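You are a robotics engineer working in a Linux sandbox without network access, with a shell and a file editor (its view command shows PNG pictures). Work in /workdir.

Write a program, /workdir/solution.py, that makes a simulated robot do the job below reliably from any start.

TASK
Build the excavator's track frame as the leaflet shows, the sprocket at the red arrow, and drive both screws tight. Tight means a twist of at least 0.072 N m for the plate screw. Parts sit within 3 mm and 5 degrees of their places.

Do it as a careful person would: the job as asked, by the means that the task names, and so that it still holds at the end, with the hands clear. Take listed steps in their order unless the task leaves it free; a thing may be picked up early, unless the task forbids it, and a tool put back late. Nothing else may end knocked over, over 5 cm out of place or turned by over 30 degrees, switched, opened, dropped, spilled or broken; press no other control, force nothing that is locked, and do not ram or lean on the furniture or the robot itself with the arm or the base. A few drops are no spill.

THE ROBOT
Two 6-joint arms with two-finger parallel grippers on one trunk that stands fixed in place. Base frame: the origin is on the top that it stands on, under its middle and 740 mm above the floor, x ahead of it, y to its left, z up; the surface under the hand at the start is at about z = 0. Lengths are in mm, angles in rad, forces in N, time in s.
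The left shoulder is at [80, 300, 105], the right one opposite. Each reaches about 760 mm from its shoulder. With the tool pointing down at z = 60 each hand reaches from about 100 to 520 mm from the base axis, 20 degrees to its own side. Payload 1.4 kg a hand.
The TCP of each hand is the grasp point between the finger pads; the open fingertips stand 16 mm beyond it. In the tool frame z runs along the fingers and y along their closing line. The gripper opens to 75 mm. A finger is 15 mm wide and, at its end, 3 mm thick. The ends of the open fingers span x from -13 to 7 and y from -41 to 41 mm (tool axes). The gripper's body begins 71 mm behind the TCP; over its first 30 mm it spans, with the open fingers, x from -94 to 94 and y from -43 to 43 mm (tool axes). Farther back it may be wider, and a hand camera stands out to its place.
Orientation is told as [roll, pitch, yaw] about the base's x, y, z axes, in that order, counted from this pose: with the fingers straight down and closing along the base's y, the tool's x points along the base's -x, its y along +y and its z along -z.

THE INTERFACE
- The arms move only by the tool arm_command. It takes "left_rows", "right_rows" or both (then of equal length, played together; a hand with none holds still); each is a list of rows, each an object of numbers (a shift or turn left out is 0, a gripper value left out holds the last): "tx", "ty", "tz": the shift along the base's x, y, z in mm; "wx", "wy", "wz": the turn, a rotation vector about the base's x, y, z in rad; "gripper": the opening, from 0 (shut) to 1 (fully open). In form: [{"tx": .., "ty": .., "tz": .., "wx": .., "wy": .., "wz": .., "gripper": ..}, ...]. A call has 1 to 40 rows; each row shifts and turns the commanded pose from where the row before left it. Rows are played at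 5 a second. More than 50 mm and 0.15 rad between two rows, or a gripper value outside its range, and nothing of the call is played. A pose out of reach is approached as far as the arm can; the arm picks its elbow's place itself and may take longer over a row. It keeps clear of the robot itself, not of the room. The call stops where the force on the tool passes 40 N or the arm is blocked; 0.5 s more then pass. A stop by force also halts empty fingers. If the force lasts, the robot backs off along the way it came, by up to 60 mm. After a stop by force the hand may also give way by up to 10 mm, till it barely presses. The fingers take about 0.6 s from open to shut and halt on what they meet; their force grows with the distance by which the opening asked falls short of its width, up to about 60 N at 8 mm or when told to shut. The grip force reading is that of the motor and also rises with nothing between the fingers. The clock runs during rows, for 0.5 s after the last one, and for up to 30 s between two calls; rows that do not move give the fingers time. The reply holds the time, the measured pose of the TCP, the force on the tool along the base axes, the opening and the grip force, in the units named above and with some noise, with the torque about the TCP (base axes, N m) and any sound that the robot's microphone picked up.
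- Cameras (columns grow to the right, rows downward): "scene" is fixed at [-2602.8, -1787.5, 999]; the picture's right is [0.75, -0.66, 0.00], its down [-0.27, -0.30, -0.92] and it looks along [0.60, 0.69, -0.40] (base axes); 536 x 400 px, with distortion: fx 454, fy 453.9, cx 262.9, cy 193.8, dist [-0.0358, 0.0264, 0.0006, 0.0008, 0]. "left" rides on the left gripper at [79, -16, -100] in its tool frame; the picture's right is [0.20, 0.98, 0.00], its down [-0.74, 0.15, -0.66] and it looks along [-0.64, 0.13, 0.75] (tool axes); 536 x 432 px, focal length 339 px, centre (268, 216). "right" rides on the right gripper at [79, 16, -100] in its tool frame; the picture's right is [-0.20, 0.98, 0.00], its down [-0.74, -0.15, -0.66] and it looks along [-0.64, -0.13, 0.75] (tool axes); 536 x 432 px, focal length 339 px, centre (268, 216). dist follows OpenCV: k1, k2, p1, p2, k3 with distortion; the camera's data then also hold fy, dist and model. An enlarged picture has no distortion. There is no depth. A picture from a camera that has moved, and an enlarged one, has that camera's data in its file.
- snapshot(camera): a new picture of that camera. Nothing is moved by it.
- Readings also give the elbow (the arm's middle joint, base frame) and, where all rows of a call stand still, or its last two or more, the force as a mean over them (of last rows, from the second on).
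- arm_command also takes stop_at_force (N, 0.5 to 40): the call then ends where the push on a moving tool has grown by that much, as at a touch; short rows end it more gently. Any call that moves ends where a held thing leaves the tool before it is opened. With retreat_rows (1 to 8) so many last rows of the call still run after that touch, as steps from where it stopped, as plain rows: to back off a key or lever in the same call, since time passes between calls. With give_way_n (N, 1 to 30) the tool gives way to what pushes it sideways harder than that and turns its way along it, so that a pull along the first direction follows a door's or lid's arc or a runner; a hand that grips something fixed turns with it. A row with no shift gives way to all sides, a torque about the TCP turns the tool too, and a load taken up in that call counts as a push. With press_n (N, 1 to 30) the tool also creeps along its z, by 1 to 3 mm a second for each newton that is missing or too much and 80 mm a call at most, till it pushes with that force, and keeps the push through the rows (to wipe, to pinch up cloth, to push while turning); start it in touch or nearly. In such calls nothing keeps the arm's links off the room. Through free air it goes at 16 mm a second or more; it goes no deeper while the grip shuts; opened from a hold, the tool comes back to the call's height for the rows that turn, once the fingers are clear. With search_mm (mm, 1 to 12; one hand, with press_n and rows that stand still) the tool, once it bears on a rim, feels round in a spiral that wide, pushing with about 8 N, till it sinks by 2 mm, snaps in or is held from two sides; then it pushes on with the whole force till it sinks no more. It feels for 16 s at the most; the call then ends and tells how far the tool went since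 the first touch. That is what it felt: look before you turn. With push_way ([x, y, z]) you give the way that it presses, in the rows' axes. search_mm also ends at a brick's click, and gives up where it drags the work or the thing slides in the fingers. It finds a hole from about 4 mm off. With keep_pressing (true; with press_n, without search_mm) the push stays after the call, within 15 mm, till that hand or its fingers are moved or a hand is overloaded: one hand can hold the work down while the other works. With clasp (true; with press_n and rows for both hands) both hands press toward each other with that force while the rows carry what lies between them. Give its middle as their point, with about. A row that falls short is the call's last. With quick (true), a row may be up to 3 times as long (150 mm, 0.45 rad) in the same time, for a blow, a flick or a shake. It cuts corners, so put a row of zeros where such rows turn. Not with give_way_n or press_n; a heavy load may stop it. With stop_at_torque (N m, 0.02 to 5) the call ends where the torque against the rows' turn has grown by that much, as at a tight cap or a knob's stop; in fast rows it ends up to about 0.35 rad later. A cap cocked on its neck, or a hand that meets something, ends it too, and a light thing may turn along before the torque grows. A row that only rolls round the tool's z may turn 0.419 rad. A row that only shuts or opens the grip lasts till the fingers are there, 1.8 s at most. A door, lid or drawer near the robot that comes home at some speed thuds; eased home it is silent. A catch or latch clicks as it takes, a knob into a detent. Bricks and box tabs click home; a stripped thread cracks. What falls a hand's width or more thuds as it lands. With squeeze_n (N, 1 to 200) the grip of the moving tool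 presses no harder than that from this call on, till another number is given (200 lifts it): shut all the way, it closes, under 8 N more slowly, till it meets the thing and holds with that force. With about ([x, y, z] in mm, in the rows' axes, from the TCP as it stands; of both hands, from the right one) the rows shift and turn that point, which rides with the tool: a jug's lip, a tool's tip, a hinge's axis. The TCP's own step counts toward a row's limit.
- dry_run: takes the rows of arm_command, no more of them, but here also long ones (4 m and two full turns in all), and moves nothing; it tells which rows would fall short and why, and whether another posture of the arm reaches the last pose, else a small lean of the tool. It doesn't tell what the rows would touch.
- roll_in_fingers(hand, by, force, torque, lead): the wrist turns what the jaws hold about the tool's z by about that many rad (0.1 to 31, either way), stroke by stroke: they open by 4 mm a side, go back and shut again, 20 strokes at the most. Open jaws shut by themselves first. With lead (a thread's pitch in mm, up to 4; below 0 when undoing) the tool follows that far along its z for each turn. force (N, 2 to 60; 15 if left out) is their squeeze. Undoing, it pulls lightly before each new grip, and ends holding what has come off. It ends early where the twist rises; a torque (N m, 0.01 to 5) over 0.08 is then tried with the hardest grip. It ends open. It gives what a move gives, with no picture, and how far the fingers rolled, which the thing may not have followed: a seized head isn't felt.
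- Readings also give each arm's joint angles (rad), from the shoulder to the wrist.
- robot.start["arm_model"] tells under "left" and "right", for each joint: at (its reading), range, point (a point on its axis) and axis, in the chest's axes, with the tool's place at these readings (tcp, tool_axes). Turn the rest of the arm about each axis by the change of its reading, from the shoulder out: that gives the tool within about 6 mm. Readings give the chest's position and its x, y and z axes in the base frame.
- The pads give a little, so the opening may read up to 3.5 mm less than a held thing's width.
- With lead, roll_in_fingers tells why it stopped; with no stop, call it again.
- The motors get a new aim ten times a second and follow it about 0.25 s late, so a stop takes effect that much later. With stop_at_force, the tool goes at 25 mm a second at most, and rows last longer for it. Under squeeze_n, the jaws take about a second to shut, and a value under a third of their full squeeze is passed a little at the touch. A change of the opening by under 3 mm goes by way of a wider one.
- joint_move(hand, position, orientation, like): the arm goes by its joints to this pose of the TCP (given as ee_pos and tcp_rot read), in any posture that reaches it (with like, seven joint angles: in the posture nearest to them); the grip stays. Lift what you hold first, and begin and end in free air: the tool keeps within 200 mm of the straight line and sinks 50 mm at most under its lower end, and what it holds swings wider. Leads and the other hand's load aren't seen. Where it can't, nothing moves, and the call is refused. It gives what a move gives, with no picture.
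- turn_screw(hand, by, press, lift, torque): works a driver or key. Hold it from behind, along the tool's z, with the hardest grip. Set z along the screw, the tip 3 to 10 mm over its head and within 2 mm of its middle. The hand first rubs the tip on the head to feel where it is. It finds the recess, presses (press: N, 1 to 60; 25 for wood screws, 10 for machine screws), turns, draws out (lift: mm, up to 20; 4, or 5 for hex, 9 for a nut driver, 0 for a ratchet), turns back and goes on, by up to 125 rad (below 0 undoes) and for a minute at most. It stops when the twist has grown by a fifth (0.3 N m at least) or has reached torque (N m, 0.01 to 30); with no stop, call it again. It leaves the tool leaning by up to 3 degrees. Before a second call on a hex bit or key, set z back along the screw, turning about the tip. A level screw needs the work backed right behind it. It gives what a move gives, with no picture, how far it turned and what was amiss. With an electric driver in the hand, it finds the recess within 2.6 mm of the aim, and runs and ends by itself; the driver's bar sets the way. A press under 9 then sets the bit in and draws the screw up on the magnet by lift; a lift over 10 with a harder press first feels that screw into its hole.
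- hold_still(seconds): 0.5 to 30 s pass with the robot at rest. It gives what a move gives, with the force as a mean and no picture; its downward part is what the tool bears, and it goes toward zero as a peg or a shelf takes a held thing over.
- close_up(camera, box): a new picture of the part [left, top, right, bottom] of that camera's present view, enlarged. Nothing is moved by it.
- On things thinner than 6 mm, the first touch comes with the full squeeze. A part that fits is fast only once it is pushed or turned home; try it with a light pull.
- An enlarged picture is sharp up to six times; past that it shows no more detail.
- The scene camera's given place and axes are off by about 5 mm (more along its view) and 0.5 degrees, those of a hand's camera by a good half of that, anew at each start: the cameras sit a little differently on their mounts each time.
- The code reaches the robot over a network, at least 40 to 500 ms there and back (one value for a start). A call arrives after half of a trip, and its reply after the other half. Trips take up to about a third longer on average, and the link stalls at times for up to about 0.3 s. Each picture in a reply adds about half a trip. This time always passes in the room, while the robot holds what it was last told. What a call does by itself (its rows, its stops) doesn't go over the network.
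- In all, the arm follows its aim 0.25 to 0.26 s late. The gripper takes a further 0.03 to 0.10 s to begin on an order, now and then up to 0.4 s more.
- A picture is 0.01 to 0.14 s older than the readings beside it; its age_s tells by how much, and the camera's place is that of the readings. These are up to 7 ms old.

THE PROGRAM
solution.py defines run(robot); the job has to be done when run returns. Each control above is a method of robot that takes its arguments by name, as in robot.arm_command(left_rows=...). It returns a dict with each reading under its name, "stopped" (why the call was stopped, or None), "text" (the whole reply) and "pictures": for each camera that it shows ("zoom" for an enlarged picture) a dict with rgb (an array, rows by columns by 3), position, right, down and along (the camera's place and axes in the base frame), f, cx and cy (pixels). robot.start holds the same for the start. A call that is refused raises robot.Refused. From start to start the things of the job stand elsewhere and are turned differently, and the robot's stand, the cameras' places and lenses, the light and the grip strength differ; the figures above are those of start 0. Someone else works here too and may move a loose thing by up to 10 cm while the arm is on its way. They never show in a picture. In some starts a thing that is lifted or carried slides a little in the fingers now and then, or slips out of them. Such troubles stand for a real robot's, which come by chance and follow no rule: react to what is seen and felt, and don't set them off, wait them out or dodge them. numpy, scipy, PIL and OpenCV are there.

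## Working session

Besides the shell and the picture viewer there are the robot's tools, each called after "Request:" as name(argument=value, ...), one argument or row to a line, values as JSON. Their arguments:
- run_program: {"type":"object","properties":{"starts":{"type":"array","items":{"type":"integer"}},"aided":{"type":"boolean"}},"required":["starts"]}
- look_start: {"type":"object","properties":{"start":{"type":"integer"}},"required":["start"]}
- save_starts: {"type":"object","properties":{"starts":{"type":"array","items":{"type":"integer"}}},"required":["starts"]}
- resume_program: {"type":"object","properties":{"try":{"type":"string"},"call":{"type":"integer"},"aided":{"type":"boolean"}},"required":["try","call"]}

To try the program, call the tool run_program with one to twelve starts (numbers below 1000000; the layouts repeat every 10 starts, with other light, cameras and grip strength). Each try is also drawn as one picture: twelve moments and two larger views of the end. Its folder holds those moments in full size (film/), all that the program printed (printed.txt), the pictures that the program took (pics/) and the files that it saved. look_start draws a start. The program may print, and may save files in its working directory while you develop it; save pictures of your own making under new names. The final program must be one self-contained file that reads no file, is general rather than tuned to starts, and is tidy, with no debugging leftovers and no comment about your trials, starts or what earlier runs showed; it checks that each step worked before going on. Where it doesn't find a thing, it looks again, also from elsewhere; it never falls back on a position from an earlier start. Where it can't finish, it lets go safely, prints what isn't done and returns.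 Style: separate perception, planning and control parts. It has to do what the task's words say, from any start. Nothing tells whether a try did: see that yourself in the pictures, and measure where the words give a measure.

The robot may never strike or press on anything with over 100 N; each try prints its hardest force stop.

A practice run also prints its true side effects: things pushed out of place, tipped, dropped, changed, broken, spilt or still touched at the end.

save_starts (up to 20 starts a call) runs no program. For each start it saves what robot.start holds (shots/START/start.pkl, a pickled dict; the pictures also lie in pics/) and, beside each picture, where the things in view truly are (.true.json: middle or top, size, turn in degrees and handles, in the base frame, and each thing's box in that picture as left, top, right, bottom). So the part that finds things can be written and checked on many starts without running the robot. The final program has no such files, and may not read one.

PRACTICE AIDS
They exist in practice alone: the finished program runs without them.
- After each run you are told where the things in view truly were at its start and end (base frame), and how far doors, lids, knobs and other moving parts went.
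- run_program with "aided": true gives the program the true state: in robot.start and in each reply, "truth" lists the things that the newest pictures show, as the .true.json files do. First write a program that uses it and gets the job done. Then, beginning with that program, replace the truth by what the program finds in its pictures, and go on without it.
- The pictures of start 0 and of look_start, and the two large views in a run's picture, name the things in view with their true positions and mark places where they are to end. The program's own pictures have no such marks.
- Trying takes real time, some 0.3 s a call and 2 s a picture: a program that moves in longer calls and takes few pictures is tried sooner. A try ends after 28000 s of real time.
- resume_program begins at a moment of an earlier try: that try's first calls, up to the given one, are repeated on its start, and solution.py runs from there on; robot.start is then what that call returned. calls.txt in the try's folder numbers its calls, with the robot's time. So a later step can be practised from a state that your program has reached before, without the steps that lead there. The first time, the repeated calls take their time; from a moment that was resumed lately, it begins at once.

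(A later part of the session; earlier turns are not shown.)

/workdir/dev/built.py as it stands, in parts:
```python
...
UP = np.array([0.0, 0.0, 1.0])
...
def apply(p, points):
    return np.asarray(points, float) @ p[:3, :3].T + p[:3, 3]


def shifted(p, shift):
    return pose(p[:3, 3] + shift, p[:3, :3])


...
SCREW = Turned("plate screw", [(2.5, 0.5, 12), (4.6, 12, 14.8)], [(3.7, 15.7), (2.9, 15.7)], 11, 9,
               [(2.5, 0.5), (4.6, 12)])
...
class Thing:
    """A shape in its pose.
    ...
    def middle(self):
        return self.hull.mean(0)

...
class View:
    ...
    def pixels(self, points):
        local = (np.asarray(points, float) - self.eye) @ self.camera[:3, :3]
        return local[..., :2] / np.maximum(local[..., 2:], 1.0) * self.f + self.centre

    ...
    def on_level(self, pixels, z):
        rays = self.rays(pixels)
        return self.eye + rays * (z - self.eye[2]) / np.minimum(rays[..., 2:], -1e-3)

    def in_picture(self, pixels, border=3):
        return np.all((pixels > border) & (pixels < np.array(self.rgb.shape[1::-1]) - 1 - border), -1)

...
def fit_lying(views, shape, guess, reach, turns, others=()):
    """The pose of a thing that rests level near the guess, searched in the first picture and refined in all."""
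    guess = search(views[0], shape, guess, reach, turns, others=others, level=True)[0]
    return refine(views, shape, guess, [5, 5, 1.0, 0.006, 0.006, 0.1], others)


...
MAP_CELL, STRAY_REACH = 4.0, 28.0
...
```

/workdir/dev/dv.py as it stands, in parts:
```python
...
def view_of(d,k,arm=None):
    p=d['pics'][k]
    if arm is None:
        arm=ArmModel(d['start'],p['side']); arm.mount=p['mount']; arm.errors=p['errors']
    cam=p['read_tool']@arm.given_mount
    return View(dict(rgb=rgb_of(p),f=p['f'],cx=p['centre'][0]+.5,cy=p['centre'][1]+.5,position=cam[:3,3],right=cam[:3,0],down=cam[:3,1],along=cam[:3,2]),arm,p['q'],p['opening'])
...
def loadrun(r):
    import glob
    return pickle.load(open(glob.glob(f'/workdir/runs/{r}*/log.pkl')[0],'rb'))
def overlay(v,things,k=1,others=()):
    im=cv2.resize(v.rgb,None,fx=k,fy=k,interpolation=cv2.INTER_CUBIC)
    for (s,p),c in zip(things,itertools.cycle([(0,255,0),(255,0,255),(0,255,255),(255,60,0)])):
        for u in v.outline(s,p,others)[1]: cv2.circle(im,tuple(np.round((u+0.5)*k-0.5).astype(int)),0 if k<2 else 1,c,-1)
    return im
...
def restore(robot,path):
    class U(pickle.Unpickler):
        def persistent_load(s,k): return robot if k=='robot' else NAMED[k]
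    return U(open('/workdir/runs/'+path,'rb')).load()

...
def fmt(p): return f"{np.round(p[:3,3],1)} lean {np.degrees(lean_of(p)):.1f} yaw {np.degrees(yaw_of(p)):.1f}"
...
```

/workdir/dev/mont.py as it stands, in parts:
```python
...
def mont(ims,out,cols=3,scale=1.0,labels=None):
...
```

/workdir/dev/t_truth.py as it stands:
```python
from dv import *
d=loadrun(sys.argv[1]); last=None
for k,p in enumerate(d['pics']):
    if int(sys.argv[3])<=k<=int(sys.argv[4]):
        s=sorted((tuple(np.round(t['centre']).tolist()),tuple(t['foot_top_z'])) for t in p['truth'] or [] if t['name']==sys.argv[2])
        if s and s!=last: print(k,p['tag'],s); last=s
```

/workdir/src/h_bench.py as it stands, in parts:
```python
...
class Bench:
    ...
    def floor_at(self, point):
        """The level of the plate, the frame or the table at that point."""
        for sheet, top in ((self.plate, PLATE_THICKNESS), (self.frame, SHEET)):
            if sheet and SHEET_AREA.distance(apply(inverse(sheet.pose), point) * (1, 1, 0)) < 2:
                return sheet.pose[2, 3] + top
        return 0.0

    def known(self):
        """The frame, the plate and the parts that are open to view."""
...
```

View /tmp/b.png

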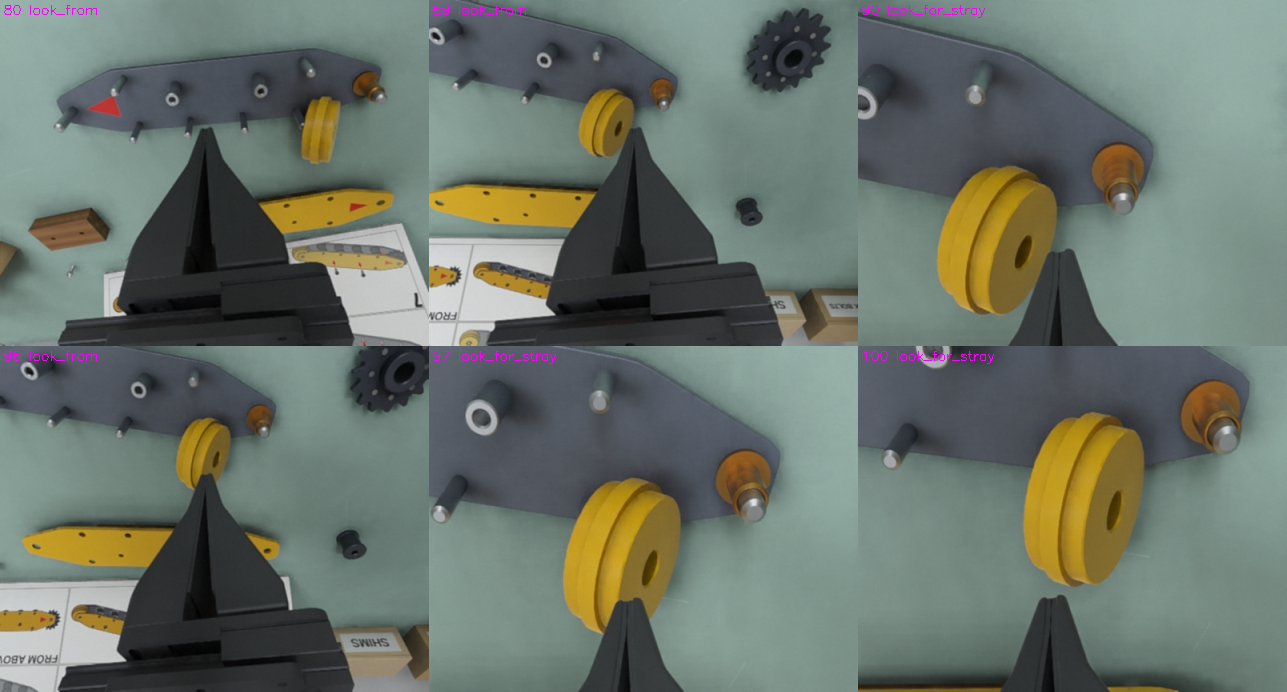

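View /tmp/a.png

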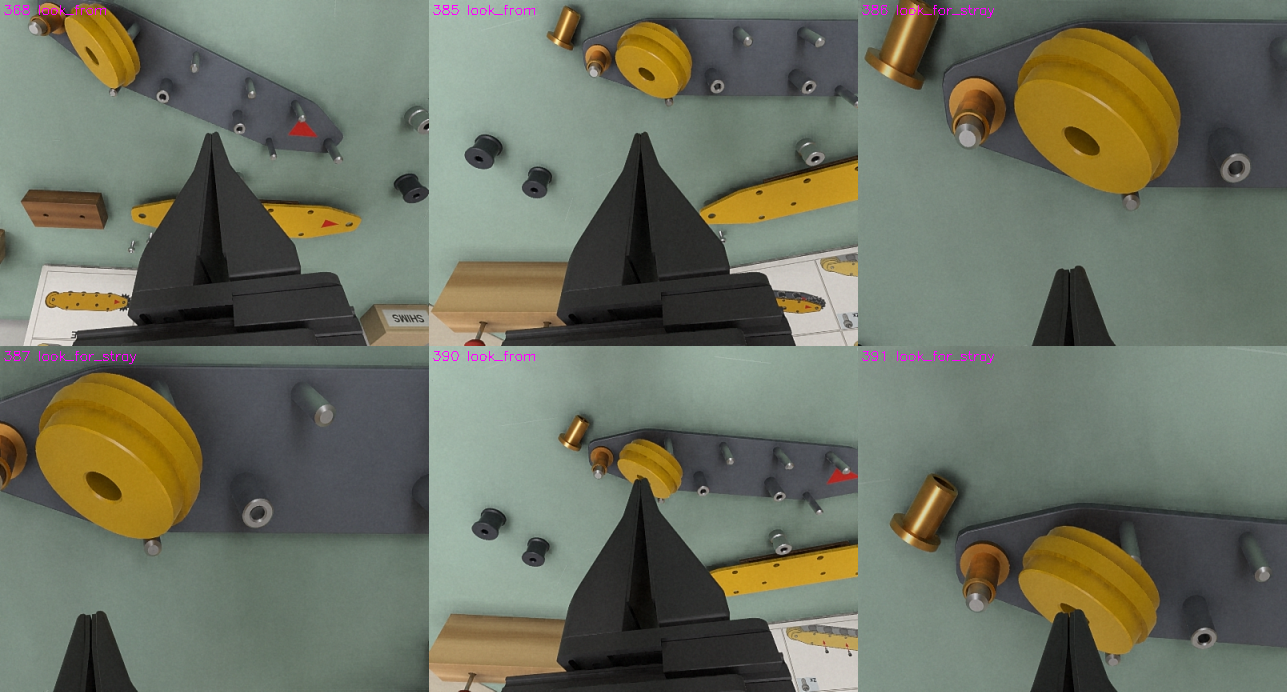

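```bash
cd /workdir; cat src/f_plan.py
```

```text
from e_scene import *
# ======================================================================================================
# Planning: room for the arm, its ways, its grasps and the places to look from
# ======================================================================================================

TRAVEL_LEVEL = 75.0
ROOMY, REACH = 35.0, 680.0
BEST_MERIT, FAIR_MERIT, POOR_MERIT, LEAST_MERIT = 21.0, 6.0, -8.0, -22.0
TILT_COST, RELAY_COST = 14.0, 5.0
LEEWAYS = (1.0, 6.0, 12.0)
TILTS = (0, 0.15, -0.15, 0.3, -0.3, 0.45, -0.45, 0.6, -0.6, 0.75)
TILTS_AT_FALLEN = (0.7, 0.6, 0.8)
COARSE_TILTS = (0, 0.3, -0.3, 0.6, -0.6)
ROLLS = (0.3, -0.3, 0.45, -0.45)
SIDES = np.radians(np.arange(-120, 121, 15))
PLATE_OPENING, SCREW_OPENING = 72.0, 17.0
FOLDED = np.array([0.0, -0.3, 1.5, 1.48, np.pi / 2, 0.0])
TUCKED = np.array([0.0, -0.36, 2.19, 1.31, np.pi / 2, 0.0])
PARKED = FOLDED + (-0.8, 0, 0, 0, 0, 0)
NEAR_OVERLOOKS = [np.array([azimuth, -0.3, 1.5, 1.48, 0.965, 1.9]) for azimuth in (-1.6, -1.05, -0.5, 0.05, 0.55, 1.0)]
FAR_OVERLOOKS = ([np.array([azimuth, -0.3, 1.5, 1.1, 0.965, 1.9]) for azimuth in (0.3, -0.3, -0.9)]
                 + [np.array([azimuth, -0.3, 1.5, 1.48, 2.18, -1.9]) for azimuth in (-0.9, -0.3, 0.3)])
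MAST = [(0, 0, 50, 105)] + [(0.35 * (130 - top), 0, 26, top) for top in range(160, 640, 60)]
ARM_BASE = np.array([(0, 0, 45, 130)] + [(0, y, 41, 55) for y in np.linspace(-62, 62, 9)])
FINGER_BALLS = np.array([(-3.5, 1.7, 14, 2), (3, 1.7, 14, 2), (-13, 2.3, 6, 2.5), (-4, 2.3, 6, 2.5), (3, 2.3, 6, 2.5),
                         (-20, 4, -8, 4), (-8, 4, -8, 4), (2, 4, -8, 4), (-24, 8, -24, 9), (-3, 8, -24, 9),
                         (-32, 12, -42, 13), (-7, 12, -42, 13)] + [(x, 12, -62, 14) for x in (-7, -29, -50, -71)])
BODY_BALLS = np.array([(x, y, -81, 16) for x in (-6, -28, -50, -72) for y in (-30, 0, 30)]
                      + [(-68, 0, -100, 20), (-43, 0, -110, 33), (-43, 0, -140, 33), (-43, 0, -170, 36),
                         (10, 5, -125, 14), (35, 9, -121, 14), (60, 13, -117, 14), (85, 16, -110, 20)], float)
LINK_BALLS = [(1, 0.6, 32), (2, 0, 40), (2, 0.25, 32), (2, 0.5, 32), (2, 0.75, 32), (3, 0, 40), (4, 0, 38)]


def finger_balls(opening):
    return np.vstack([(FINGER_BALLS + (0, opening / 2, 0, 0)) * (1, side, 1, 1) for side in (-1, 1)])


def placed_balls(place, balls):
    return np.column_stack([apply(place, balls[:, :3]), balls[:, 3]])


def balls_at(points, radius):
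    return np.column_stack([points, np.full(len(points), radius)])


def arm_balls(arm, q, opening, load=()):
    """Balls (x, y, z, radius) that fill the fingers, the load (given in the tool's frame), the hand and the arm."""
    reading, points, _ = arm.forward(q + arm.errors[arm.OFFSET])
    base = arm.base_error()
    body = BODY_BALLS * (1, np.sign(arm.given_mount[1, 3]), 1, 1)
    hand = np.vstack([finger_balls(opening), np.reshape(load, (-1, 4)), body])
    links = [(*apply(base, points[i] + part * (points[i + 1] - points[i])), radius) for i, part, radius in LINK_BALLS]
    return np.vstack([placed_balls(base @ reading, hand), links])


def load_balls(shape, held):
    """Balls that fill what the hand holds, in the tool's frame."""
    if shape is PLATE:
        return balls_at(apply(held, sheet_rim(25) + 2 * UP), 3.0)
    return [(*apply(held, UP * shape.height / 2), min(np.hypot(shape.radius, shape.height / 2), 20))]


def robot_hulls(postures):
    """Convex sets of points that cover the mast and, for each (arm, q), that arm up to its wrist."""
    cube = Convex.box(*[(-40, 40)] * 3).corners
    hulls = [Cylinder(58, 0, 110).hull] + [Cylinder(34, top - 65, top, x, y).hull for x, y, _, top in MAST[1:6]]
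    for arm, q in postures:
        joints = arm.forward(q)[1]
        hulls += [Convex.box((-44, 44), (-110, 110), (0, 8)).corners + arm.base, Cylinder(48, 0, 140).hull + arm.base,
                  np.vstack([cube + joints[1], cube + joints[2]])]
    return hulls


def gap_to(balls, columns):
    """The least gap between the balls and upright columns (x, y, radius, top), up to 80 mm."""
    low, high = balls[:, :2].min(0) - 200, balls[:, :2].max(0) + 200
    columns = columns[np.all((columns[:, :2] > low) & (columns[:, :2] < high), axis=1)]
    across = np.hypot(balls[:, :1] - columns[:, 0], balls[:, 1:2] - columns[:, 1]) - columns[:, 2]
    above = balls[:, 2:3] - columns[:, 3]
    gaps = np.where((across > 0) & (above > 0), np.hypot(across, above), np.maximum(across, above)) - balls[:, 3:]
    return float(gaps.min(initial=80))


def clearance(balls, columns):
    """The least gap between the balls and the columns or, behind the fingers, the table."""
    large = balls[balls[:, 3] > 12]
    return float((large[:, 2] - large[:, 3]).min(initial=gap_to(balls, columns)))


def gap_to_upper_arm(arm, q, load):
    """The least gap between the load (balls in the tool's frame) and the arm that carries it, up to 80 mm."""
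    tool, joints, _ = arm.forward(q)
    balls = placed_balls(tool, np.reshape(load, (-1, 4)))
    distances = np.linalg.norm(balls[:, None, :3] - np.linspace(joints[1], joints[2], 12), axis=2)
    return float((distances - balls[:, 3:] - 45).min(initial=80))


def body_columns(arm):
    """The mast and the place of the other arm."""
    return np.array(MAST + [(arm.base[0], -arm.base[1], 115, 400)])


def leeway(arm, postures):
    """How far (mm) the tool may stray before the robot stops it for its own body's sake; close to that it is asked."""
    for q in postures:
        balls = arm_balls(arm, q, 0)
        if arm.radius(balls[0]) < 270 or gap_to(balls, body_columns(arm)) < 45:
            return arm.leeway(postures[0], postures[-1])
    return LEEWAYS[-1]


def keeps_clear(arm, postures):
    return leeway(arm, postures) >= LEEWAYS[1]


def plan_ways(arm, start, goal, opening, columns, load=()):
    """Lists of joint readings that lead to the goal clear of the columns: the plain and roomy ones first."""
    def room(q):
        """The fingers' place and the arm's gap to other things."""
        balls = arm_balls(arm, q, opening, load)
        gaps = clearance(balls, columns), gap_to_upper_arm(arm, q, load), (balls[:, 2] - balls[:, 3]).min() - 15
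        return *balls[0, :3], min(gaps)

    def drawn(q, posture, part):
        return q + part * (posture - q) * (0, 1, 1, 1, 1, 0)

    ways = [[], [drawn((start + goal) / 2, FOLDED, 0.4)]]
    ways += [[drawn(start, posture, part), drawn(goal, posture, part)]
             for posture, part in ((FOLDED, 0.25), (FOLDED, 0.5), (FOLDED, 1), (TUCKED, 0.5), (TUCKED, 1))]
    ways += [[drawn(q, posture, part) for q in (start, np.r_[azimuth, goal[1:5], roll], goal)]
             for posture, part in ((FOLDED, 0.4), (FOLDED, 1), (TUCKED, 1))
             for azimuth, roll in ((start[0], goal[5]), (goal[0], start[5]), (start[0], 0), (goal[0], 0))]
    ways += [[drawn(start, first, 1), drawn(q, first, 1), drawn(q, second, 1), drawn(goal, second, 1)]
             for first, second, end in ((FOLDED, TUCKED, goal), (TUCKED, FOLDED, start))
             for q in (end, np.r_[1.0, end[1:]])]
    ends, cramped = np.array([room(start), room(goal)]), []
    for way in (way + [goal] for way in ways):
        rooms = np.array([room(q) for a, b in zip([start] + way, way)
                          for q in np.linspace(a, b, int(np.abs(b - a).max() / 0.06) + 3)[1:-1]])
        from_ends = np.linalg.norm(rooms[:, None, :3] - ends[:, :3], axis=2)
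        wanted = (ends[:, 3] - 0.3 * np.abs(ends[:, 3]) + 0.15 * from_ends).min(1, initial=ROOMY)
        if (spare := ((rooms[:, 3] - wanted) / (np.abs(wanted) + 10)).min()) > 0:
            yield way
        elif rooms[:, 3].min() > ends[:, 3].min(initial=6) - 4:
            cramped.append((spare, way))
    yield from (way for _, way in sorted(cramped, key=lambda item: -item[0]))


@dataclass
class Grasp:
    """The tool's pose and opening at a thing, the joint readings above and at it, its gap to others and its merit."""
    tool: np.ndarray
    opening: float
    postures: list
    gap: float
    merit: float


def tips_at(point, rotation):
    return pose(np.asarray(point) - rotation @ FINGERTIP, rotation)


def lowest_corner(tool):
    """The level of the fingers' lowest corner."""
    return apply(tool, [(5, 0, 16), (-5.5, 0, 16), (-15, 0, 6)])[:, 2].min()


def raised_to(tool, level):
    """The tool's pose straight above, with the fingertips at that level."""
    return shifted(tool, (level - apply(tool, FINGERTIP)[2]) * UP)


def above(arm, tool):
    """The joint readings straight above that pose, at the travel level or as near to it as the arm reaches."""
    postures = (arm.solve(raised_to(tool, TRAVEL_LEVEL - less)) for less in range(0, 35, 4))
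    return next((q for q in postures if q is not None), None)


def judge_grasp(arm, tool, opening, columns, lift=TRAVEL_LEVEL):
    """The grasp with its merit, or None where the arm can't come straight down to it from the lift level."""
    low = arm.solve(tool)
    high = None if low is None else arm.solve(raised_to(tool, lift), low)
    if high is None:
        return None
    gap = min(clearance(arm_balls(arm, low + part * (high - low), opening), columns) for part in (0, 0.3, 1))
    slack = min(np.minimum(q - arm.low, arm.high - q).min() for q in (low, high))
    merit = (2 * min(gap, 6) + 0.5 * min(gap, 15) - TILT_COST * (np.pi - lean_of(tool)) - 1.2 * abs(low[5])
             + 10 * min(slack, 0.15) - 12 * sum(np.abs(low - q).max() < 0.3 for q in arm.failed))
    return Grasp(tool, opening, [high, low], gap, merit) if gap > -3 else None


def best_of(options):
    return max(filter(None, options), key=lambda option: option.merit, default=None)


def best_grasp(arm, grasps):
    """The best of these grasps once the leeway that the robot leaves them is counted in, or None."""
    best = None
    for grasp in sorted(filter(None, grasps), key=lambda grasp: -grasp.merit):
        if best and best.merit >= grasp.merit:
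            break
        if room := leeway(arm, grasp.postures):
            grasp.merit -= np.interp(room, LEEWAYS, (35, 7, 0))
            best = best_of([best, grasp])
    return best


def plan_grasp(arm, point, tilt, opening, columns, roll=0.0, axis=UP):
    """The best grasp at that tilt and sideways roll against the axis, with the fingertips at that point; or None."""
    tools = [tips_at(point, turn_between(UP, axis) @ hand_rotation(arm.azimuth(point) + side, tilt, roll))
             for side in SIDES]
    return best_grasp(arm, [judge_grasp(arm, tool, opening, columns) for tool in tools])


def pick_opening(shape):
    return shape.grip_width + 14


def release_opening(shape):
    return shape.grip_width + 8


def upright_angles(held):
    """The tilt and the roll of the hand at which a part that it holds so stands upright."""
    return np.arctan2(-held[:2, 2], -held[2, 2])


def grip_pose(thing, rotation):
    """Where the tool, turned so, takes hold of a fallen part."""
    shape = thing.shape
    centre = apply(thing.pose, UP * (13.4 if shape is SCREW else shape.height / 2))
    tool = pose(centre - rotation @ (-2.0 * rotation[2, 0], 0, 13), rotation)
    return shifted(tool, max(0.0, thing.floor + 0.8 - lowest_corner(tool)) * UP)


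def top_heading(part):
    """The direction in which the top of a fallen part points."""
    return float(np.arctan2(part[1, 2], part[0, 2]))


def plan_pick(arm, thing, tilt, columns):
    """The best grasp that picks a part up, or None; a positive tilt swings the tips toward a fallen part's foot."""
    shape = thing.shape
    opening = release_opening(shape) if thing.floor and shape is not SCREW else pick_opening(shape)
    if not thing.lies:
        axis = thing.pose[:3, 2] if thing.propped else UP
        return plan_grasp(arm, apply(thing.pose, UP * shape.grip_level), tilt, opening, columns, axis=axis)
    rotations = hand_rotation(top_heading(thing.pose), -tilt), hand_rotation(top_heading(thing.pose) + np.pi, tilt)
    return best_grasp(arm, [judge_grasp(arm, grip_pose(thing, rotation), opening, columns) for rotation in rotations])


def plan_put(arm, load, foot, columns, lean=0.0):
    """The best grasp that sets the load with its foot at that point, upright to within lean, or None."""
    angles = upright_angles(load.pose)
    tilt, roll = angles - np.clip(angles, -lean, lean)
    if abs(tilt) > 0.85:
        return None
    return plan_grasp(arm, foot + load.shape.grip_level * UP, tilt, release_opening(load.shape), columns, roll)


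def rating(*merits):
    """The merit of several grasps in a row, in which the worst counts most."""
    return (min(merits) + float(np.mean(merits))) / 2


@dataclass
class Transfer:
    """How an arm takes a part from one place to another."""
    pick: Grasp
    put: Grasp

    @property
    def merit(self):
        return rating(self.pick.merit, self.put.merit)


def plan_transfer(arm, thing, foot, columns_there, columns_here, lean=0.0):
    """How the arm picks the part up and sets it with its foot at that point, upright to within lean; or None."""
    best = None
    for tilt in TILTS_AT_FALLEN if thing.lies else TILTS:
        if best and best.merit > BEST_MERIT - TILT_COST * abs(tilt):
            break
        pick = plan_pick(arm, thing, tilt, columns_there)
        put = pick and plan_put(arm, Thing(thing.shape, inverse(pick.tool) @ thing.pose), foot, columns_here, lean)
        best = best_of([best, put and Transfer(pick, put)])
    return best


def plan_slanted(arm, thing, spots, columns):
    """How the arm, with its hand also leaning sideways, takes a slim standing part to one of these spots; or None."""
    shape, picks = thing.shape, []
    for side, tilt, roll in itertools.product(SIDES, TILTS, ROLLS):
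        rotation = hand_rotation(arm.azimuth(thing.middle) + side, tilt, roll)
        tool = tips_at(apply(thing.pose, UP * (shape.grip_level + 5)) + 3 * rotation[:, 2], rotation)
        picks.append(judge_grasp(arm, tool, pick_opening(shape), columns))
    pick = best_grasp(arm, picks)
    puts = (plan_put(arm, Thing(shape, inverse(pick.tool) @ thing.pose), spot, columns) for spot in spots)
    put = pick and best_of(itertools.islice(filter(None, puts), 4))
    return put and Transfer(pick, put)


def plan_turning(arm, thing, spot, columns):
    """How the arm lays a fallen part at that spot, turned so that it can be stood up from there; or None."""
    picks = list(filter(None, (plan_pick(arm, thing, tilt, columns) for tilt in COARSE_TILTS)))
    best = None
    for angle in np.radians(np.arange(0, 360, 30)) if picks else ():
        move = shifted(turned_about(thing.middle, turn(UP * angle)), spot - thing.foot)
        onward = plan_pick(arm, Thing(thing.shape, move @ thing.pose), TILTS_AT_FALLEN[0], columns)
        for pick in picks if onward else ():
            if put := best_grasp(arm, [judge_grasp(arm, move @ pick.tool, release_opening(thing.shape), columns)]):
                put.merit = min(put.merit, onward.merit)
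                best = best_of([best, Transfer(pick, put)])
    return best


def shoving_ways(thing, columns):
    """The best few free shifts over the table that bring a part to where it has clearly more room."""
    def room(way):
        return sum(gap_to(balls_at([foot + way + level * UP], 0.0), columns) for level in (5, 100))

    def tightest(way):
        return gap_to(balls_at(np.linspace(foot, foot + way, 8) + 5 * UP, thing.column[2]), columns)

    foot = thing.foot
    ways = [length * heading(angle) for length in (35, 60) for angle in np.radians(np.arange(0, 360, 15))]
    return sorted((way for way in ways if tightest(way) > min(3, tightest(0) - 1) and room(way) > room(0) + 15),
                  key=room)[-14:]


def plan_shove(arm, thing, columns):
    """How the arm's fingertips push a part over the table to where it has more room, or None."""
    radius, shoves = thing.column[2], []
    for way, side, tilt in itertools.product(shoving_ways(thing, columns), SIDES, COARSE_TILTS):
        tool = tips_at(thing.foot + 4.5 * UP, hand_rotation(arm.azimuth(thing.middle) + side, tilt))
        for back in np.arange(radius, radius + 24, 1.5):
            behind = shifted(tool, -back * unit(way))
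            if gap_to(placed_balls(behind, finger_balls(radius)), np.array([thing.column])) > 3:
                ends = [judge_grasp(arm, shifted(behind, part * way), radius, columns) for part in (0, 1.1)]
                if all(ends):
                    ends[0].merit += 0.1 * norm(way) - 0.6 * (back - radius)
                    shoves.append(Transfer(*ends))
                break
    shoves.sort(key=lambda shove: -shove.merit)
    return next((shove for shove in shoves
                 if all(keeps_clear(arm, end.postures) for end in (shove.pick, shove.put))), None)


def plan_plate_hold(arm, plate, seat, columns):
    """The tool's pose on the side plate in which the arm can both lift it and lay it on its seat, or None."""
    options = []
    for along, end, tilt in itertools.product((0, -46, 46), (0, np.pi), (0, 0.15, -0.15, 0.3, -0.3)):
        edges = apply(plate, [(along, side * PLATE_WIDTH / 2, 0) for side in (-1, 1)])
        tips = (*edges.mean(0)[:2], max(edges[:, 2].min() - 2, 1) + 5 * abs(tilt))
        hold = inverse(plate) @ tips_at(tips, hand_rotation(yaw_of(plate) + end, tilt))
        pair = [judge_grasp(arm, place @ hold, PLATE_OPENING, columns, place[2, 3] + 30) for place in (plate, seat)]
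        if all(pair):
            options.append((sum(grasp.merit for grasp in pair) - 0.4 * abs(along), hold, pair))
    options.sort(key=lambda option: -option[0])
    return next((hold for _, hold, pair in options if all(keeps_clear(arm, grasp.postures) for grasp in pair)), None)


def plan_stroke(arm, point, columns):
    """The first and the last yaw of the longest clockwise turn of the upright hand about this point, up to 3.3 rad."""
    def free(yaw):
        grasp = judge_grasp(arm, tips_at(point, hand_rotation(yaw)), SCREW_OPENING, columns, point[2] + 18)
        return bool(grasp) and grasp.gap > -1 and keeps_clear(arm, grasp.postures)

    yaws = arm.azimuth(point) + 0.15 * np.arange(13, -14, -1)
    longest = max((list(run) for is_free, run in itertools.groupby(yaws, free) if is_free), key=len, default=[0.0])
    spare = max(0, len(longest) - 22) // 2
    return longest[spare], longest[-1 - spare]


def aimed_at(arm, point, rotation, distance, rise=0.3):
    """The tool's pose that has the point at that distance, in the part of the picture that the fingers leave free."""
    camera = pose(rotation=rotation) @ arm.mount
    return pose(point - camera[:3, 3] - distance * unit(camera[:3, 2] - rise * camera[:3, 1]), rotation)


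def plan_views(arm, points, columns, margin, distances=(170, 230, 320), lowest=TRAVEL_LEVEL):
    """Joint readings from which the camera looks at one of the points with room to spare, from many sides."""
    views = []
    turns = itertools.product(np.radians([0, -35, 35, -70, 70, -105, 105]), (0, 0.25, 0.5, -0.3), (0, -0.45, 0.45))
    for index, ((yaw, tilt, roll), distance) in enumerate(itertools.product(turns, distances)):
        point = points[index % len(points)]
        tool = aimed_at(arm, point, hand_rotation(arm.azimuth(point) + yaw, tilt, roll), distance)
        q = arm.solve(tool, margin=0.06) if apply(tool, FINGERTIP)[2] > lowest else None
        if q is not None and clearance(arm_balls(arm, q, 0), columns) > margin:
            eye = apply(tool, arm.mount[:3, 3])
            if clearance(balls_at(np.linspace(point, eye, 12)[3:], 20.0), columns) > -10:
                views.append((q, point))
    return views


def most_telling(arm, views, work, count):
    """The few of these (q, point) views of one thing that best pin the tool down in the working postures."""
    size = len(arm.errors)

    def lesson(q, point):
        tool = arm.real_at(q)
        distance = norm(apply(tool, arm.mount[:3, 3]) - point)
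        rows = np.hstack([arm.sensitivity(arm.posture(q), tool, point), -np.eye(6)[:, [0, 1, 5]]])
        rows /= np.r_[[0.003 * distance] * 3, [0.005] * 3][:, None]
        return rows.T @ rows

    def concern(q):
        tool = arm.real_at(q)
        rows = arm.sensitivity(arm.posture(q), tool, tool[:3, 3])[2:5] * np.array([[1], [150], [150]])
        return np.pad(rows.T @ rows, (0, 3))

    lessons, concerns = [lesson(*view) for view in views], sum(concern(q) for q in work)
    certainty, chosen = np.pad(arm.certainty, (0, 3)) + 1e-6 * np.eye(size + 3), []
    left = set(range(len(views)))
    while left and len(chosen) < count:
        best = min(left, key=lambda i: np.trace(np.linalg.solve(certainty + lessons[i], concerns)))
        left.remove(best)
        if keeps_clear(arm, [views[best][0]]):
            certainty = certainty + lessons[best]
            chosen.append(views[best])
    return sorted(chosen, key=lambda view: view[0][5])


def working_postures(arm):
    """A spread of the postures in which the arm picks things up."""
    tools = [tips_at(arm.base + radius * heading(azimuth) + 10 * UP, hand_rotation(azimuth + yaw, tilt))
             for azimuth in arm.sense * np.array([-0.6, 0.3, 1.2])
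             for radius, tilt in ((170, 0), (300, 0), (420, 0), (500, 0.35)) for yaw in (-1, 0, 1)]
    return [q for q in map(arm.solve, tools) if q is not None]
```

```bash
cd /workdir; sed -n 95,318p src/b_shapes.py
```

```text
        self.solids = [Cylinder(*step) for step in steps]
        self.radius = max(solid.radius for solid in self.solids)
        self.height = max(z for _, z in marks)
        self.safe_lean = 0.3 if self.solids[0].radius > 5 else 0.0

    @property
    def hull(self):
        return Cylinder(self.radius, 0, self.height).hull

    @property
    def lying(self):
        """Its pose when it has fallen over along x, or None for a part that doesn't stay so."""
        if self.rests_on is None:
            return None
        (low_radius, low), (high_radius, high) = self.rests_on
        rotation = turn((0, np.arctan2(high - low, high_radius - low_radius), 0))
        return pose(-(rotation @ (low_radius, 0, low))[2] * UP, rotation)

    def round_edges(self, eye, solids):
        edges = [circle_edge(0, 0, z, radius, 24) for radius, z in self.marks]
        radii = [0] + [solid.radius for solid in solids] + [0]
        for below, solid, above in zip(radii, solids, radii[2:]):
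            count = 36 if solid.radius < 20 else 56
            edges += [circle_edge(0, 0, z, solid.radius, count)
                      for z, neighbour in ((solid.bottom, below), (solid.top, above)) if neighbour < solid.radius]
            graze = np.arccos(min(1.0, solid.radius / max(norm(eye[:2]), 1e-6)))
            for side in (-graze, graze):
                foot = heading(np.arctan2(eye[1], eye[0]) + side) * solid.radius
                edges.append(line_edge(foot + solid.bottom * UP, foot + solid.top * UP,
                                       int(round(solid.top - solid.bottom)) // 2 + 1))
        return edges

    def edges(self, eye):
        edges = np.vstack(self.round_edges(eye, self.solids))
        return edges[unhidden(edges, eye, self.solids, -0.08)]


class Sprocket(Turned):
    turns = np.radians(np.arange(-12, 12, 2.4))
    tooth = np.array([(23.5, -3.4), (29, -1.1), (29, 1.1), (23.5, 3.4)])

    def __init__(self):
        super().__init__("drive sprocket", [(23, 5, 11), (12, 11, 19.5)], [(6.95, 20), (6.25, 19.3)], 14, 24)
        self.radius = 29.0
        teeth = [self.tooth @ turn(UP * angle)[:2, :2] for angle in np.radians(np.arange(0, 360, 24))]
        self.sides = [side for tooth in teeth for side in zip(tooth, tooth[1:])]

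    def edges(self, eye):
        edges = np.vstack(self.round_edges(eye, self.solids[1:]) + prism_edges(self.sides, 5, 10.8, eye, 2.5, 0.3))
        return edges[unhidden(edges, eye, self.solids, -0.08)]


BUSH = Turned("axle bush", [(9.5, 0, 3), (6, 3, 22.2)], [(4.75, 23), (4.2, 22.45)], 9, 12, [(9.5, 3), (6, 22.2)])
TRACK_ROLLER = Turned("track roller", [(12, 0.4, 2.9), (10.2, 2.9, 20), (12, 20, 22.5)], [(4, 23), (3.3, 22.3)],
                      10, 24, [(12, 0.4), (12, 22.5)])
CARRIER_ROLLER = Turned("carrier roller", [(8, 0.4, 8), (7, 8, 15), (8, 15, 22.5)], [(7.5, 23), (4, 23), (3.3, 22.3)],
                        10, 16, [(8, 0.4), (8, 22.5)])
IDLER = Turned("idler wheel", [(24, 0.4, 7), (26.5, 7, 13), (24, 13, 19.6)], [(6.95, 20), (6.25, 19.3)], 4, 53)
SPROCKET = Sprocket()
SCREW = Turned("plate screw", [(2.5, 0.5, 12), (4.6, 12, 14.8)], [(3.7, 15.7), (2.9, 15.7)], 11, 9,
               [(2.5, 0.5), (4.6, 12)])
SLIM_PARTS = [BUSH, TRACK_ROLLER, CARRIER_ROLLER]
PARTS = SLIM_PARTS + [IDLER, SPROCKET, SCREW]

OUTLINE = np.array([(-88, -28), (88, -28), (134, -13), (134, 9), (80, 28), (-80, 28), (-134, 9), (-134, -13)], float)
ARROW = np.array([(-111, -2), (-83.5, -12), (-83.5, 8)])
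AXLES = [(-122, -2), (122, -2)]
TRACK_PINS = [(-69, -21), (-23, -21), (23, -21), (69, -21)]
CARRIER_PINS = [(-70, 21), (70, 21)]
POSTS = [(-30, 10), (36, 10)]
REST_LEVEL, BLOCK_LEVEL, PLATE_WIDTH = 14.0, 12.0, 56.0
SCREW_LENGTH, SCREW_PITCH, SCREW_TRAVEL = 12.0, 0.8, 5.0
SHEET, FLANGE, POST_TOP, PIN_TOP, AXLE_TOP, PLATE_THICKNESS = 5.0, 3.0, 29.0, 33.2, 36.0, 4.0


def sheet_rim(spacing):
    """Points around the outline of frame and side plate."""
    corners = np.column_stack([OUTLINE, np.zeros(len(OUTLINE))])
    return np.vstack([line_edge(a, b, int(norm(b - a) / spacing) + 1)[:, :3]
                      for a, b in zip(corners, np.roll(corners, -1, 0))])


def sheet_edges(eye, bottom, top, face):
    """The outline that frame and side plate share, and the red arrow on the face of both."""
    edges = prism_edges(zip(OUTLINE, np.roll(OUTLINE, -1, 0)), bottom, top, eye, 3.5, 5)
    return edges + [line_edge((*a, face), (*b, face), 10, 2.5) for a, b in zip(ARROW, np.roll(ARROW, -1, 0))]


def sheet_hull(top):
    return np.array([(*corner, z) for corner in OUTLINE for z in (0, top)])


SHEET_AREA = Convex(sheet_hull(SHEET))


class Frame:
    """The track frame, with the parts on it that hide some of its edges."""
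    name, radius = "track frame", 134.0
    pins = ([Cylinder(4.0, SHEET, 34.7, *at) for at in AXLES]
            + [Cylinder(2.95, SHEET, 31.95, *at) for at in TRACK_PINS + CARRIER_PINS]
            + [Cylinder(4.9, SHEET, 28.5, *at) for at in POSTS])

    def __init__(self, seats=()):
        self.parts = [Cylinder(seat.shape.radius, seat.level, seat.level + seat.shape.height, *seat.at)
                      for seat in seats]
        self.solids = self.pins + self.parts
        self.hull = np.vstack([sheet_hull(SHEET)] + [solid.hull for solid in self.solids])

    def edges(self, eye):
        sheet = np.vstack(sheet_edges(eye, 0.7, 4.7, SHEET))
        tops = np.vstack([circle_edge(pin.x, pin.y, pin.top, pin.radius, 14) for pin in self.pins]
                         + [circle_edge(*at, 28.5, 2.2, 10) for at in POSTS])
        return np.vstack([sheet[unhidden(sheet, eye, self.solids, 1.0)], tops[unhidden(tops, eye, self.parts, 0.3)]])


class Plate:
    name, radius = "side plate", 134.0
    hull = sheet_hull(PLATE_THICKNESS)
    solids = [Convex(hull)]
    holes = [(at, 4.3) for at in AXLES] + [(at, 3.4) for at in TRACK_PINS + CARRIER_PINS] + [(at, 2.8) for at in POSTS]

    def edges(self, eye):
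        rims = [circle_edge(*at, PLATE_THICKNESS, radius, 14) for at, radius in self.holes]
        return np.vstack(sheet_edges(eye, 0, PLATE_THICKNESS, PLATE_THICKNESS) + rims)


class ArmFoot:
    """The sheet by which an arm is fixed to the table, with the arm's base on it."""
    radius = 100.0

    def edges(self, eye):
        sides = [line_edge((x, -90, 3), (x, 90, 3), 40) for x in (-35, 35)]
        ends = [line_edge((-25, y, 3), (25, y, 3), 14) for y in (-100, 100)]
        holes = [circle_edge(x, y, 3, 3.3, 8) for x in (-20, 20) for y in (-90, -50, 50, 90)]
        edges = np.vstack(sides + ends + holes)
        return edges[unhidden(edges, eye, [Cylinder(42, 0, 140)], 0)]


class Fingertips:
    """The outline of the ends of both fingers when they are fully open, in the tool's frame."""
    lines = [((5, 0, 15.8), (-5.5, 0, 16), 5), ((-6, 0, 15.3), (-15, 0, 6), 8), ((5, 0, 15.6), (5, 1, 15.6), 1),
             ((5, 1.3, 16.2), (5, 2.3, 16.2), 2), ((5, 3.1, 14.8), (5, 7.5, -9), 16)]

    def edges(self, eye):
        return np.vstack([line_edge(*(np.add(end, (0, FULL_OPENING / 2, 0)) * (1, side, 1) for end in (a, b)), count)
                          for side in (-1, 1) for a, b, count in self.lines])


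FRAME, PLATE, ARM_FOOT, FINGERTIPS = Frame(), Plate(), ArmFoot(), Fingertips()
FULL_OPENING = 75.0


@dataclass(eq=False)
class Seat:
    """Where on the frame a part belongs, and the levels of its pin's top and of the tightest place on the way."""
    shape: Turned
    at: tuple
    level: float
    pin_top: float
    entry: float

    @property
    def pose(self):
        return flat_pose(*self.at, z=self.level)


@dataclass(eq=False)
class Thing:
    """A shape in its pose.

    evidence is the share of its edges that were seen when it was found; floor is the level of the frame or the plate
    for a part that has dropped on one of them.
    """
    shape: object
    pose: np.ndarray
    evidence: float = 0.0
    floor: float = 0.0

    @property
    def hull(self):
        return apply(self.pose, self.shape.hull)

    @property
    def middle(self):
        return self.hull.mean(0)

    @property
    def foot(self):
        """The point of its floor under its middle."""
        return np.array([*self.middle[:2], self.floor])

    @property
    def column(self):
        """The upright column (x, y, radius, top) that holds it."""
        return *self.middle[:2], np.linalg.norm((self.hull - self.middle)[:, :2], axis=1).max(), self.hull[:, 2].max()

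    @property
    def lies(self):
        """Whether it has fallen over."""
        return lean_of(self.pose) > 0.7

    @property
    def propped(self):
        """Whether it leans on something, neither standing nor lying flat."""
        rests = [0.0] + ([lean_of(self.shape.lying)] if self.shape.rests_on else [])
        return all(abs(lean_of(self.pose) - rest) > 0.1 for rest in rests)


# In the leaflet's order; the first axle is the one at the red arrow.
SEATS = ([Seat(BUSH, at, SHEET, AXLE_TOP, AXLE_TOP) for at in AXLES]
         + [Seat(shape, at, SHEET + FLANGE, AXLE_TOP, SHEET + BUSH.height)
            for shape, at in zip((SPROCKET, IDLER), AXLES)]
         + [Seat(TRACK_ROLLER, at, SHEET, PIN_TOP, PIN_TOP) for at in TRACK_PINS]
         + [Seat(CARRIER_ROLLER, at, SHEET, PIN_TOP, PIN_TOP) for at in CARRIER_PINS])


@cache
def gripper_solids(opening):
    """Both fingers, each in two pieces, and the gripper's body, in the tool's frame."""
    sections = [(16.5, -5.5, 5, 3), (6, -15, 6, 4.7), (-10, -22, 6, 8), (-58, -44, 6, 34)]
    fingers = [Convex([(x, side * (opening / 2 + y), z) for z, back, front, thick in piece
                       for x in (back, front) for y in (0, thick)])
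               for side in (-1, 1) for piece in (sections[:3], sections[2:])]
    return fingers + [Convex.box((-75, 6), (-90, 90), (-100, -56))]
```

```bash
cd /workdir/dev; ls ../runs/052_start7 | head -20; for s in 3 6 10; do echo "## $s"; grep -E "find_again" ../runs/052_start$s/trace.txt | tail -1; python t_truth.py 052_start$s 'plate screw' 200 1100 | awk '{ $1=""; $2=""; print }' | tr '[' '\n' | tr -d ']' | sed 's/)), /))\n/g' | sort | uniq -c | sort -rn | head -8; done
```

```text
calls.txt
ck_0.pkl
ck_1.pkl
ck_10.pkl
ck_11.pkl
ck_2.pkl
ck_3.pkl
ck_4.pkl
ck_5.pkl
ck_6.pkl
ck_7.pkl
ck_8.pkl
ck_9.pkl
film
film.png
log.pkl
pics
printed.txt
solution.py
trace.txt
## 3
[303]    find_again [ 165.5 -118.3   29.3] lean 2.2 yaw 174.2
     20   
     11 ((196.0, -131.0, 34.0), (26.0, 42.0))
      9 ((482.0, -324.0, 20.0), (12.0, 28.0))
      5 ((511.0, -208.0, 8.0), (0.0, 16.0))
      2 ((193.0, -125.0, 49.0), (41.0, 57.0))
      2 ((161.0, -101.0, 36.0), (29.0, 43.0))
      1 ((195.0, -128.0, 41.0), (33.0, 49.0))
      1 ((194.0, -124.0, 41.0), (33.0, 49.0))
## 6
[520]    find_again [ 217.  -154.1   29.2] lean 2.3 yaw 162.0
     22   
     10 ((477.0, -241.0, 8.0), (0.0, 16.0))
      9 ((430.0, -268.0, 20.0), (12.0, 28.0))
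      6 ((244.0, -173.0, 34.0), (26.0, 42.0))
      4 ((224.0, -171.0, 37.0), (29.0, 45.0))
      2 ((244.0, -167.0, 50.0), (42.0, 58.0))
      1 ((245.0, -170.0, 42.0), (34.0, 50.0))
      1 ((244.0, -167.0, 41.0), (33.0, 49.0))
## 10
[888]    find_again [ 244.6 -179.4   29.5] lean 1.5 yaw -93.7
     25   
     13 ((234.0, -159.0, 36.0), (28.0, 44.0))
     12 ((510.0, -309.0, 8.0), (0.0, 16.0))
      8 ((495.0, -361.0, 8.0), (0.0, 16.0))
      3 ((258.0, -149.0, 34.0), (26.0, 42.0))
      1 ((257.0, -147.0, 43.0), (35.0, 51.0))
      1 ((252.0, -148.0, 41.0), (33.0, 49.0))
      1 ((251.0, -149.0, 49.0), (41.0, 57.0))
```

```bash
cd /workdir/dev; cat > t_sc.py <<'E'
from dv import *; from mont import mont
ims=[];labs=[]
for run,step,p in (('052_start3',13,(161,-101,36)),('052_start6',13,(224,-171,37)),('052_start10',13,(234,-159,36))):
    d=loadrun(run); J=restore(None,f'{run}/ck_{step}.pkl'); b=J.bench; p=np.array(p,float); c=[]
    for k,pic in enumerate(d['pics']):
        if pic['tag']=='look_for_stray' and k>(290 if run!='052_start10' else 700):
            v=view_of(d,k); px=v.pixels(p)
            if v.in_picture(px,40): c.append((k,v,px))
    print(run,[k for k,_,_ in c])
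    for k,v,px in c[:3]:
        im=v.rgb.copy(); cv2.circle(im,tuple(px.round().astype(int)),60,(255,0,255),1); ims.append(im); labs.append(f'{run} {k}')
mont(ims,'/tmp/a.png',3,0.8,labs)
E
python t_sc.py
```

```text
052_start3 [413, 414, 415, 416, 419]
052_start6 [404, 406, 410, 653, 655, 658, 660]
052_start10 [708, 709, 710, 712, 716, 861, 868, 869, 870, 1006, 1012, 1013, 1014]
```

View /tmp/a.png

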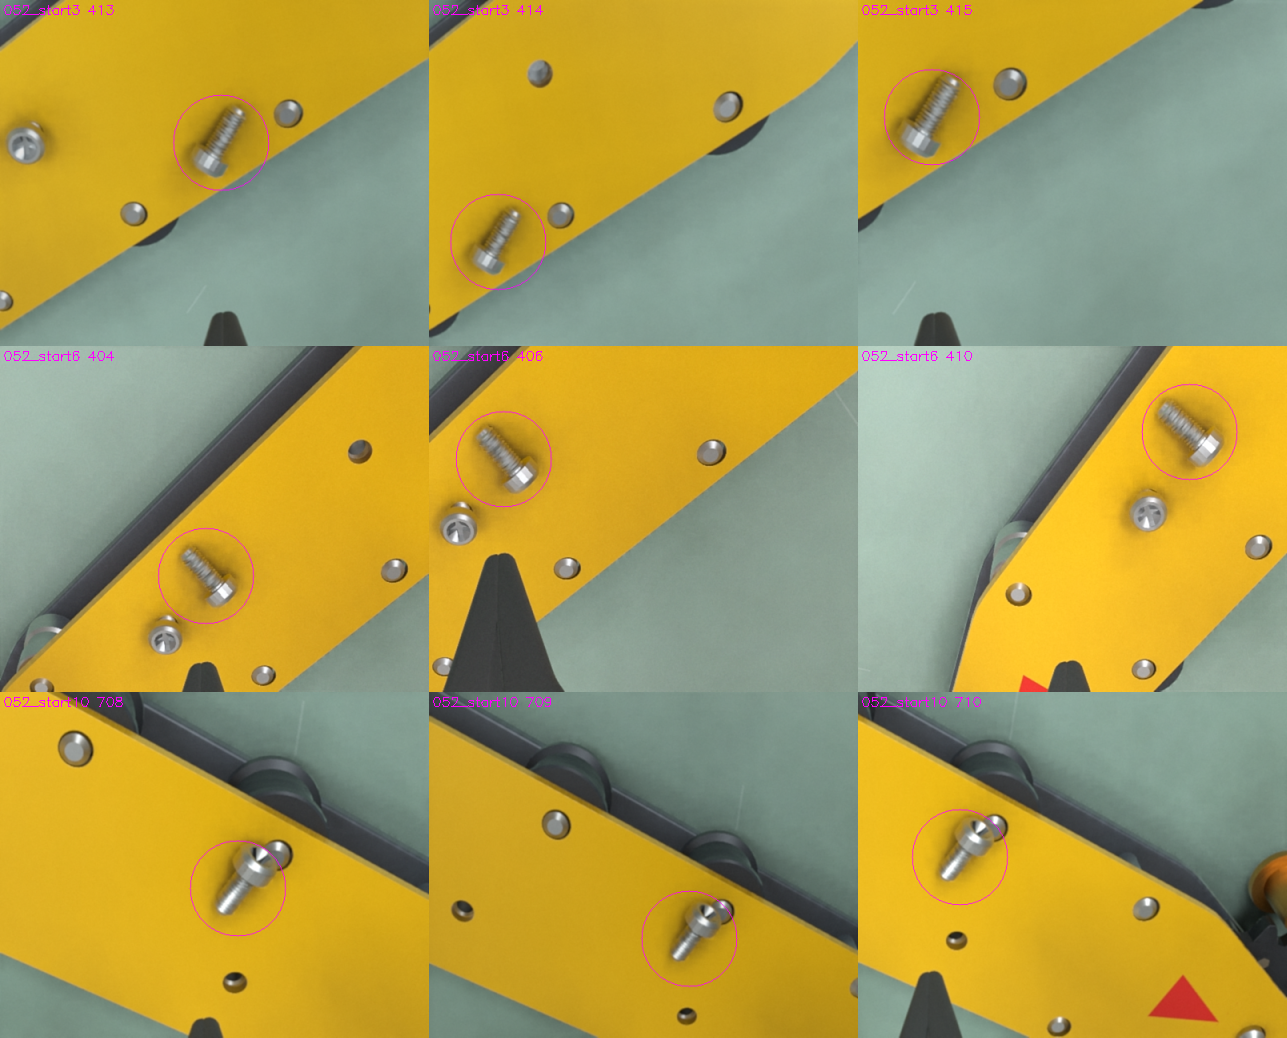

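```bash
cd /workdir/dev; cat > t_sc2.py <<'E'
from dv import *; from mont import mont
ims=[];labs=[]
for run,step,p,ks in (('052_start3',13,(161,-101,36),(413,414,415)),('052_start6',13,(224,-171,37),(404,406,410)),('052_start10',13,(234,-159,36),(708,709,710))):
    d=loadrun(run); J=restore(None,f'{run}/ck_{step}.pkl'); b=J.bench; p=np.array(p,float)
    print(fmt(b.plate.pose))
    for k in ks:
        v=view_of(d,k); known=b.known(); others=[(t.shape,t.pose) for t in known]
        point=v.on_level(np.array([268,216]),35); lev=b.floor_at(p)
        rest=SCREW.lying; g=shifted(rest,(*(point-apply(rest,UP*SCREW.height/2))[:2],lev))
        H=np.radians(np.arange(0,360,15))
        f=fit_lying([v],SCREW,g,STRAY_REACH,H,others); f2=fit_lying([v],SCREW,shifted(g,(p-point)*(1,1,0)),6,H,others); f3=fit_lying([v],SCREW,shifted(g,(p-point)*(1,1,0)),6,H)
        print(run,k,'off',(p-point).round(),'lev',round(lev,1),[(Thing(SCREW,x.pose).middle.round().tolist(),round(x.share,2),x.count,round(x.least_share,2)) for x in (f,f2,f3)])
        ims.append(overlay(v,[(SCREW,f2.pose),(SCREW,f.pose)],2,others)[::1]); labs.append(f'{run} {k}')
        c=(v.pixels(p)*2).round().astype(int); im=cv2.copyMakeBorder(ims[-1],200,200,200,200,0); ims[-1]=im[c[1]:c[1]+400,c[0]:c[0]+400]
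mont(ims,'/tmp/a.png',3,1,labs)
E
python t_sc2.py
```

```text
[ 165.5 -117.8   28.9] lean 1.4 yaw 174.5
052_start3 413 off [-6. -5.  1.] lev 32.9 [([161.0, -107.0, 37.0], 0.28, 41, 0.2), ([161.0, -107.0, 37.0], 0.28, 42, 0.2), ([162.0, -107.0, 37.0], 0.33, 48, 0.25)]
052_start3 414 off [ 38. -10.   1.] lev 32.9 [([100.0, -86.0, 37.0], 0.2, 28, 0.09), ([161.0, -108.0, 36.0], 0.45, 63, 0.17), ([161.0, -108.0, 36.0], 0.45, 64, 0.17)]
052_start3 415 off [ 15. -29.   1.] lev 32.9 [([146.0, -91.0, 37.0], 0.19, 27, 0.13), ([162.0, -107.0, 37.0], 0.28, 41, 0.26), ([163.0, -107.0, 37.0], 0.3, 44, 0.26)]
[ 217.  -154.8   29.4] lean 1.5 yaw 162.1
052_start6 404 off [14.  5.  2.] lev 33.4 [([224.0, -171.0, 37.0], 0.5, 55, 0.42), ([217.0, -171.0, 37.0], 0.33, 45, 0.25), ([224.0, -171.0, 37.0], 0.52, 67, 0.47)]
052_start6 406 off [  0. -38.   2.] lev 33.4 [([247.0, -146.0, 37.0], 0.34, 12, 0.22), ([221.0, -168.0, 37.0], 0.33, 46, 0.29), ([221.0, -168.0, 37.0], 0.35, 50, 0.31)]
052_start6 410 off [-29.  18.   2.] lev 33.4 [([273.0, -211.0, 37.0], 0.38, 54, 0.14), ([219.0, -169.0, 37.0], 0.41, 55, 0.1), ([218.0, -170.0, 37.0], 0.51, 81, 0.2)]
[ 245.  -178.7   29.6] lean 1.7 yaw -93.9
052_start10 708 off [2. 7. 1.] lev 33.6 [([232.0, -159.0, 37.0], 0.5, 70, 0.44), ([232.0, -159.0, 37.0], 0.5, 70, 0.32), ([232.0, -159.0, 37.0], 0.56, 79, 0.46)]
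052_start10 709 off [12. 18.  1.] lev 33.6 [([233.0, -171.0, 37.0], 0.34, 47, 0.06), ([233.0, -168.0, 37.0], 0.33, 48, 0.21), ([233.0, -167.0, 37.0], 0.3, 43, 0.23)]
052_start10 710 off [  9. -26.   1.] lev 33.6 [([233.0, -159.0, 37.0], 0.52, 71, 0.33), ([233.0, -167.0, 37.0], 0.23, 32, 0.08), ([232.0, -167.0, 37.0], 0.31, 45, 0.14)]
```

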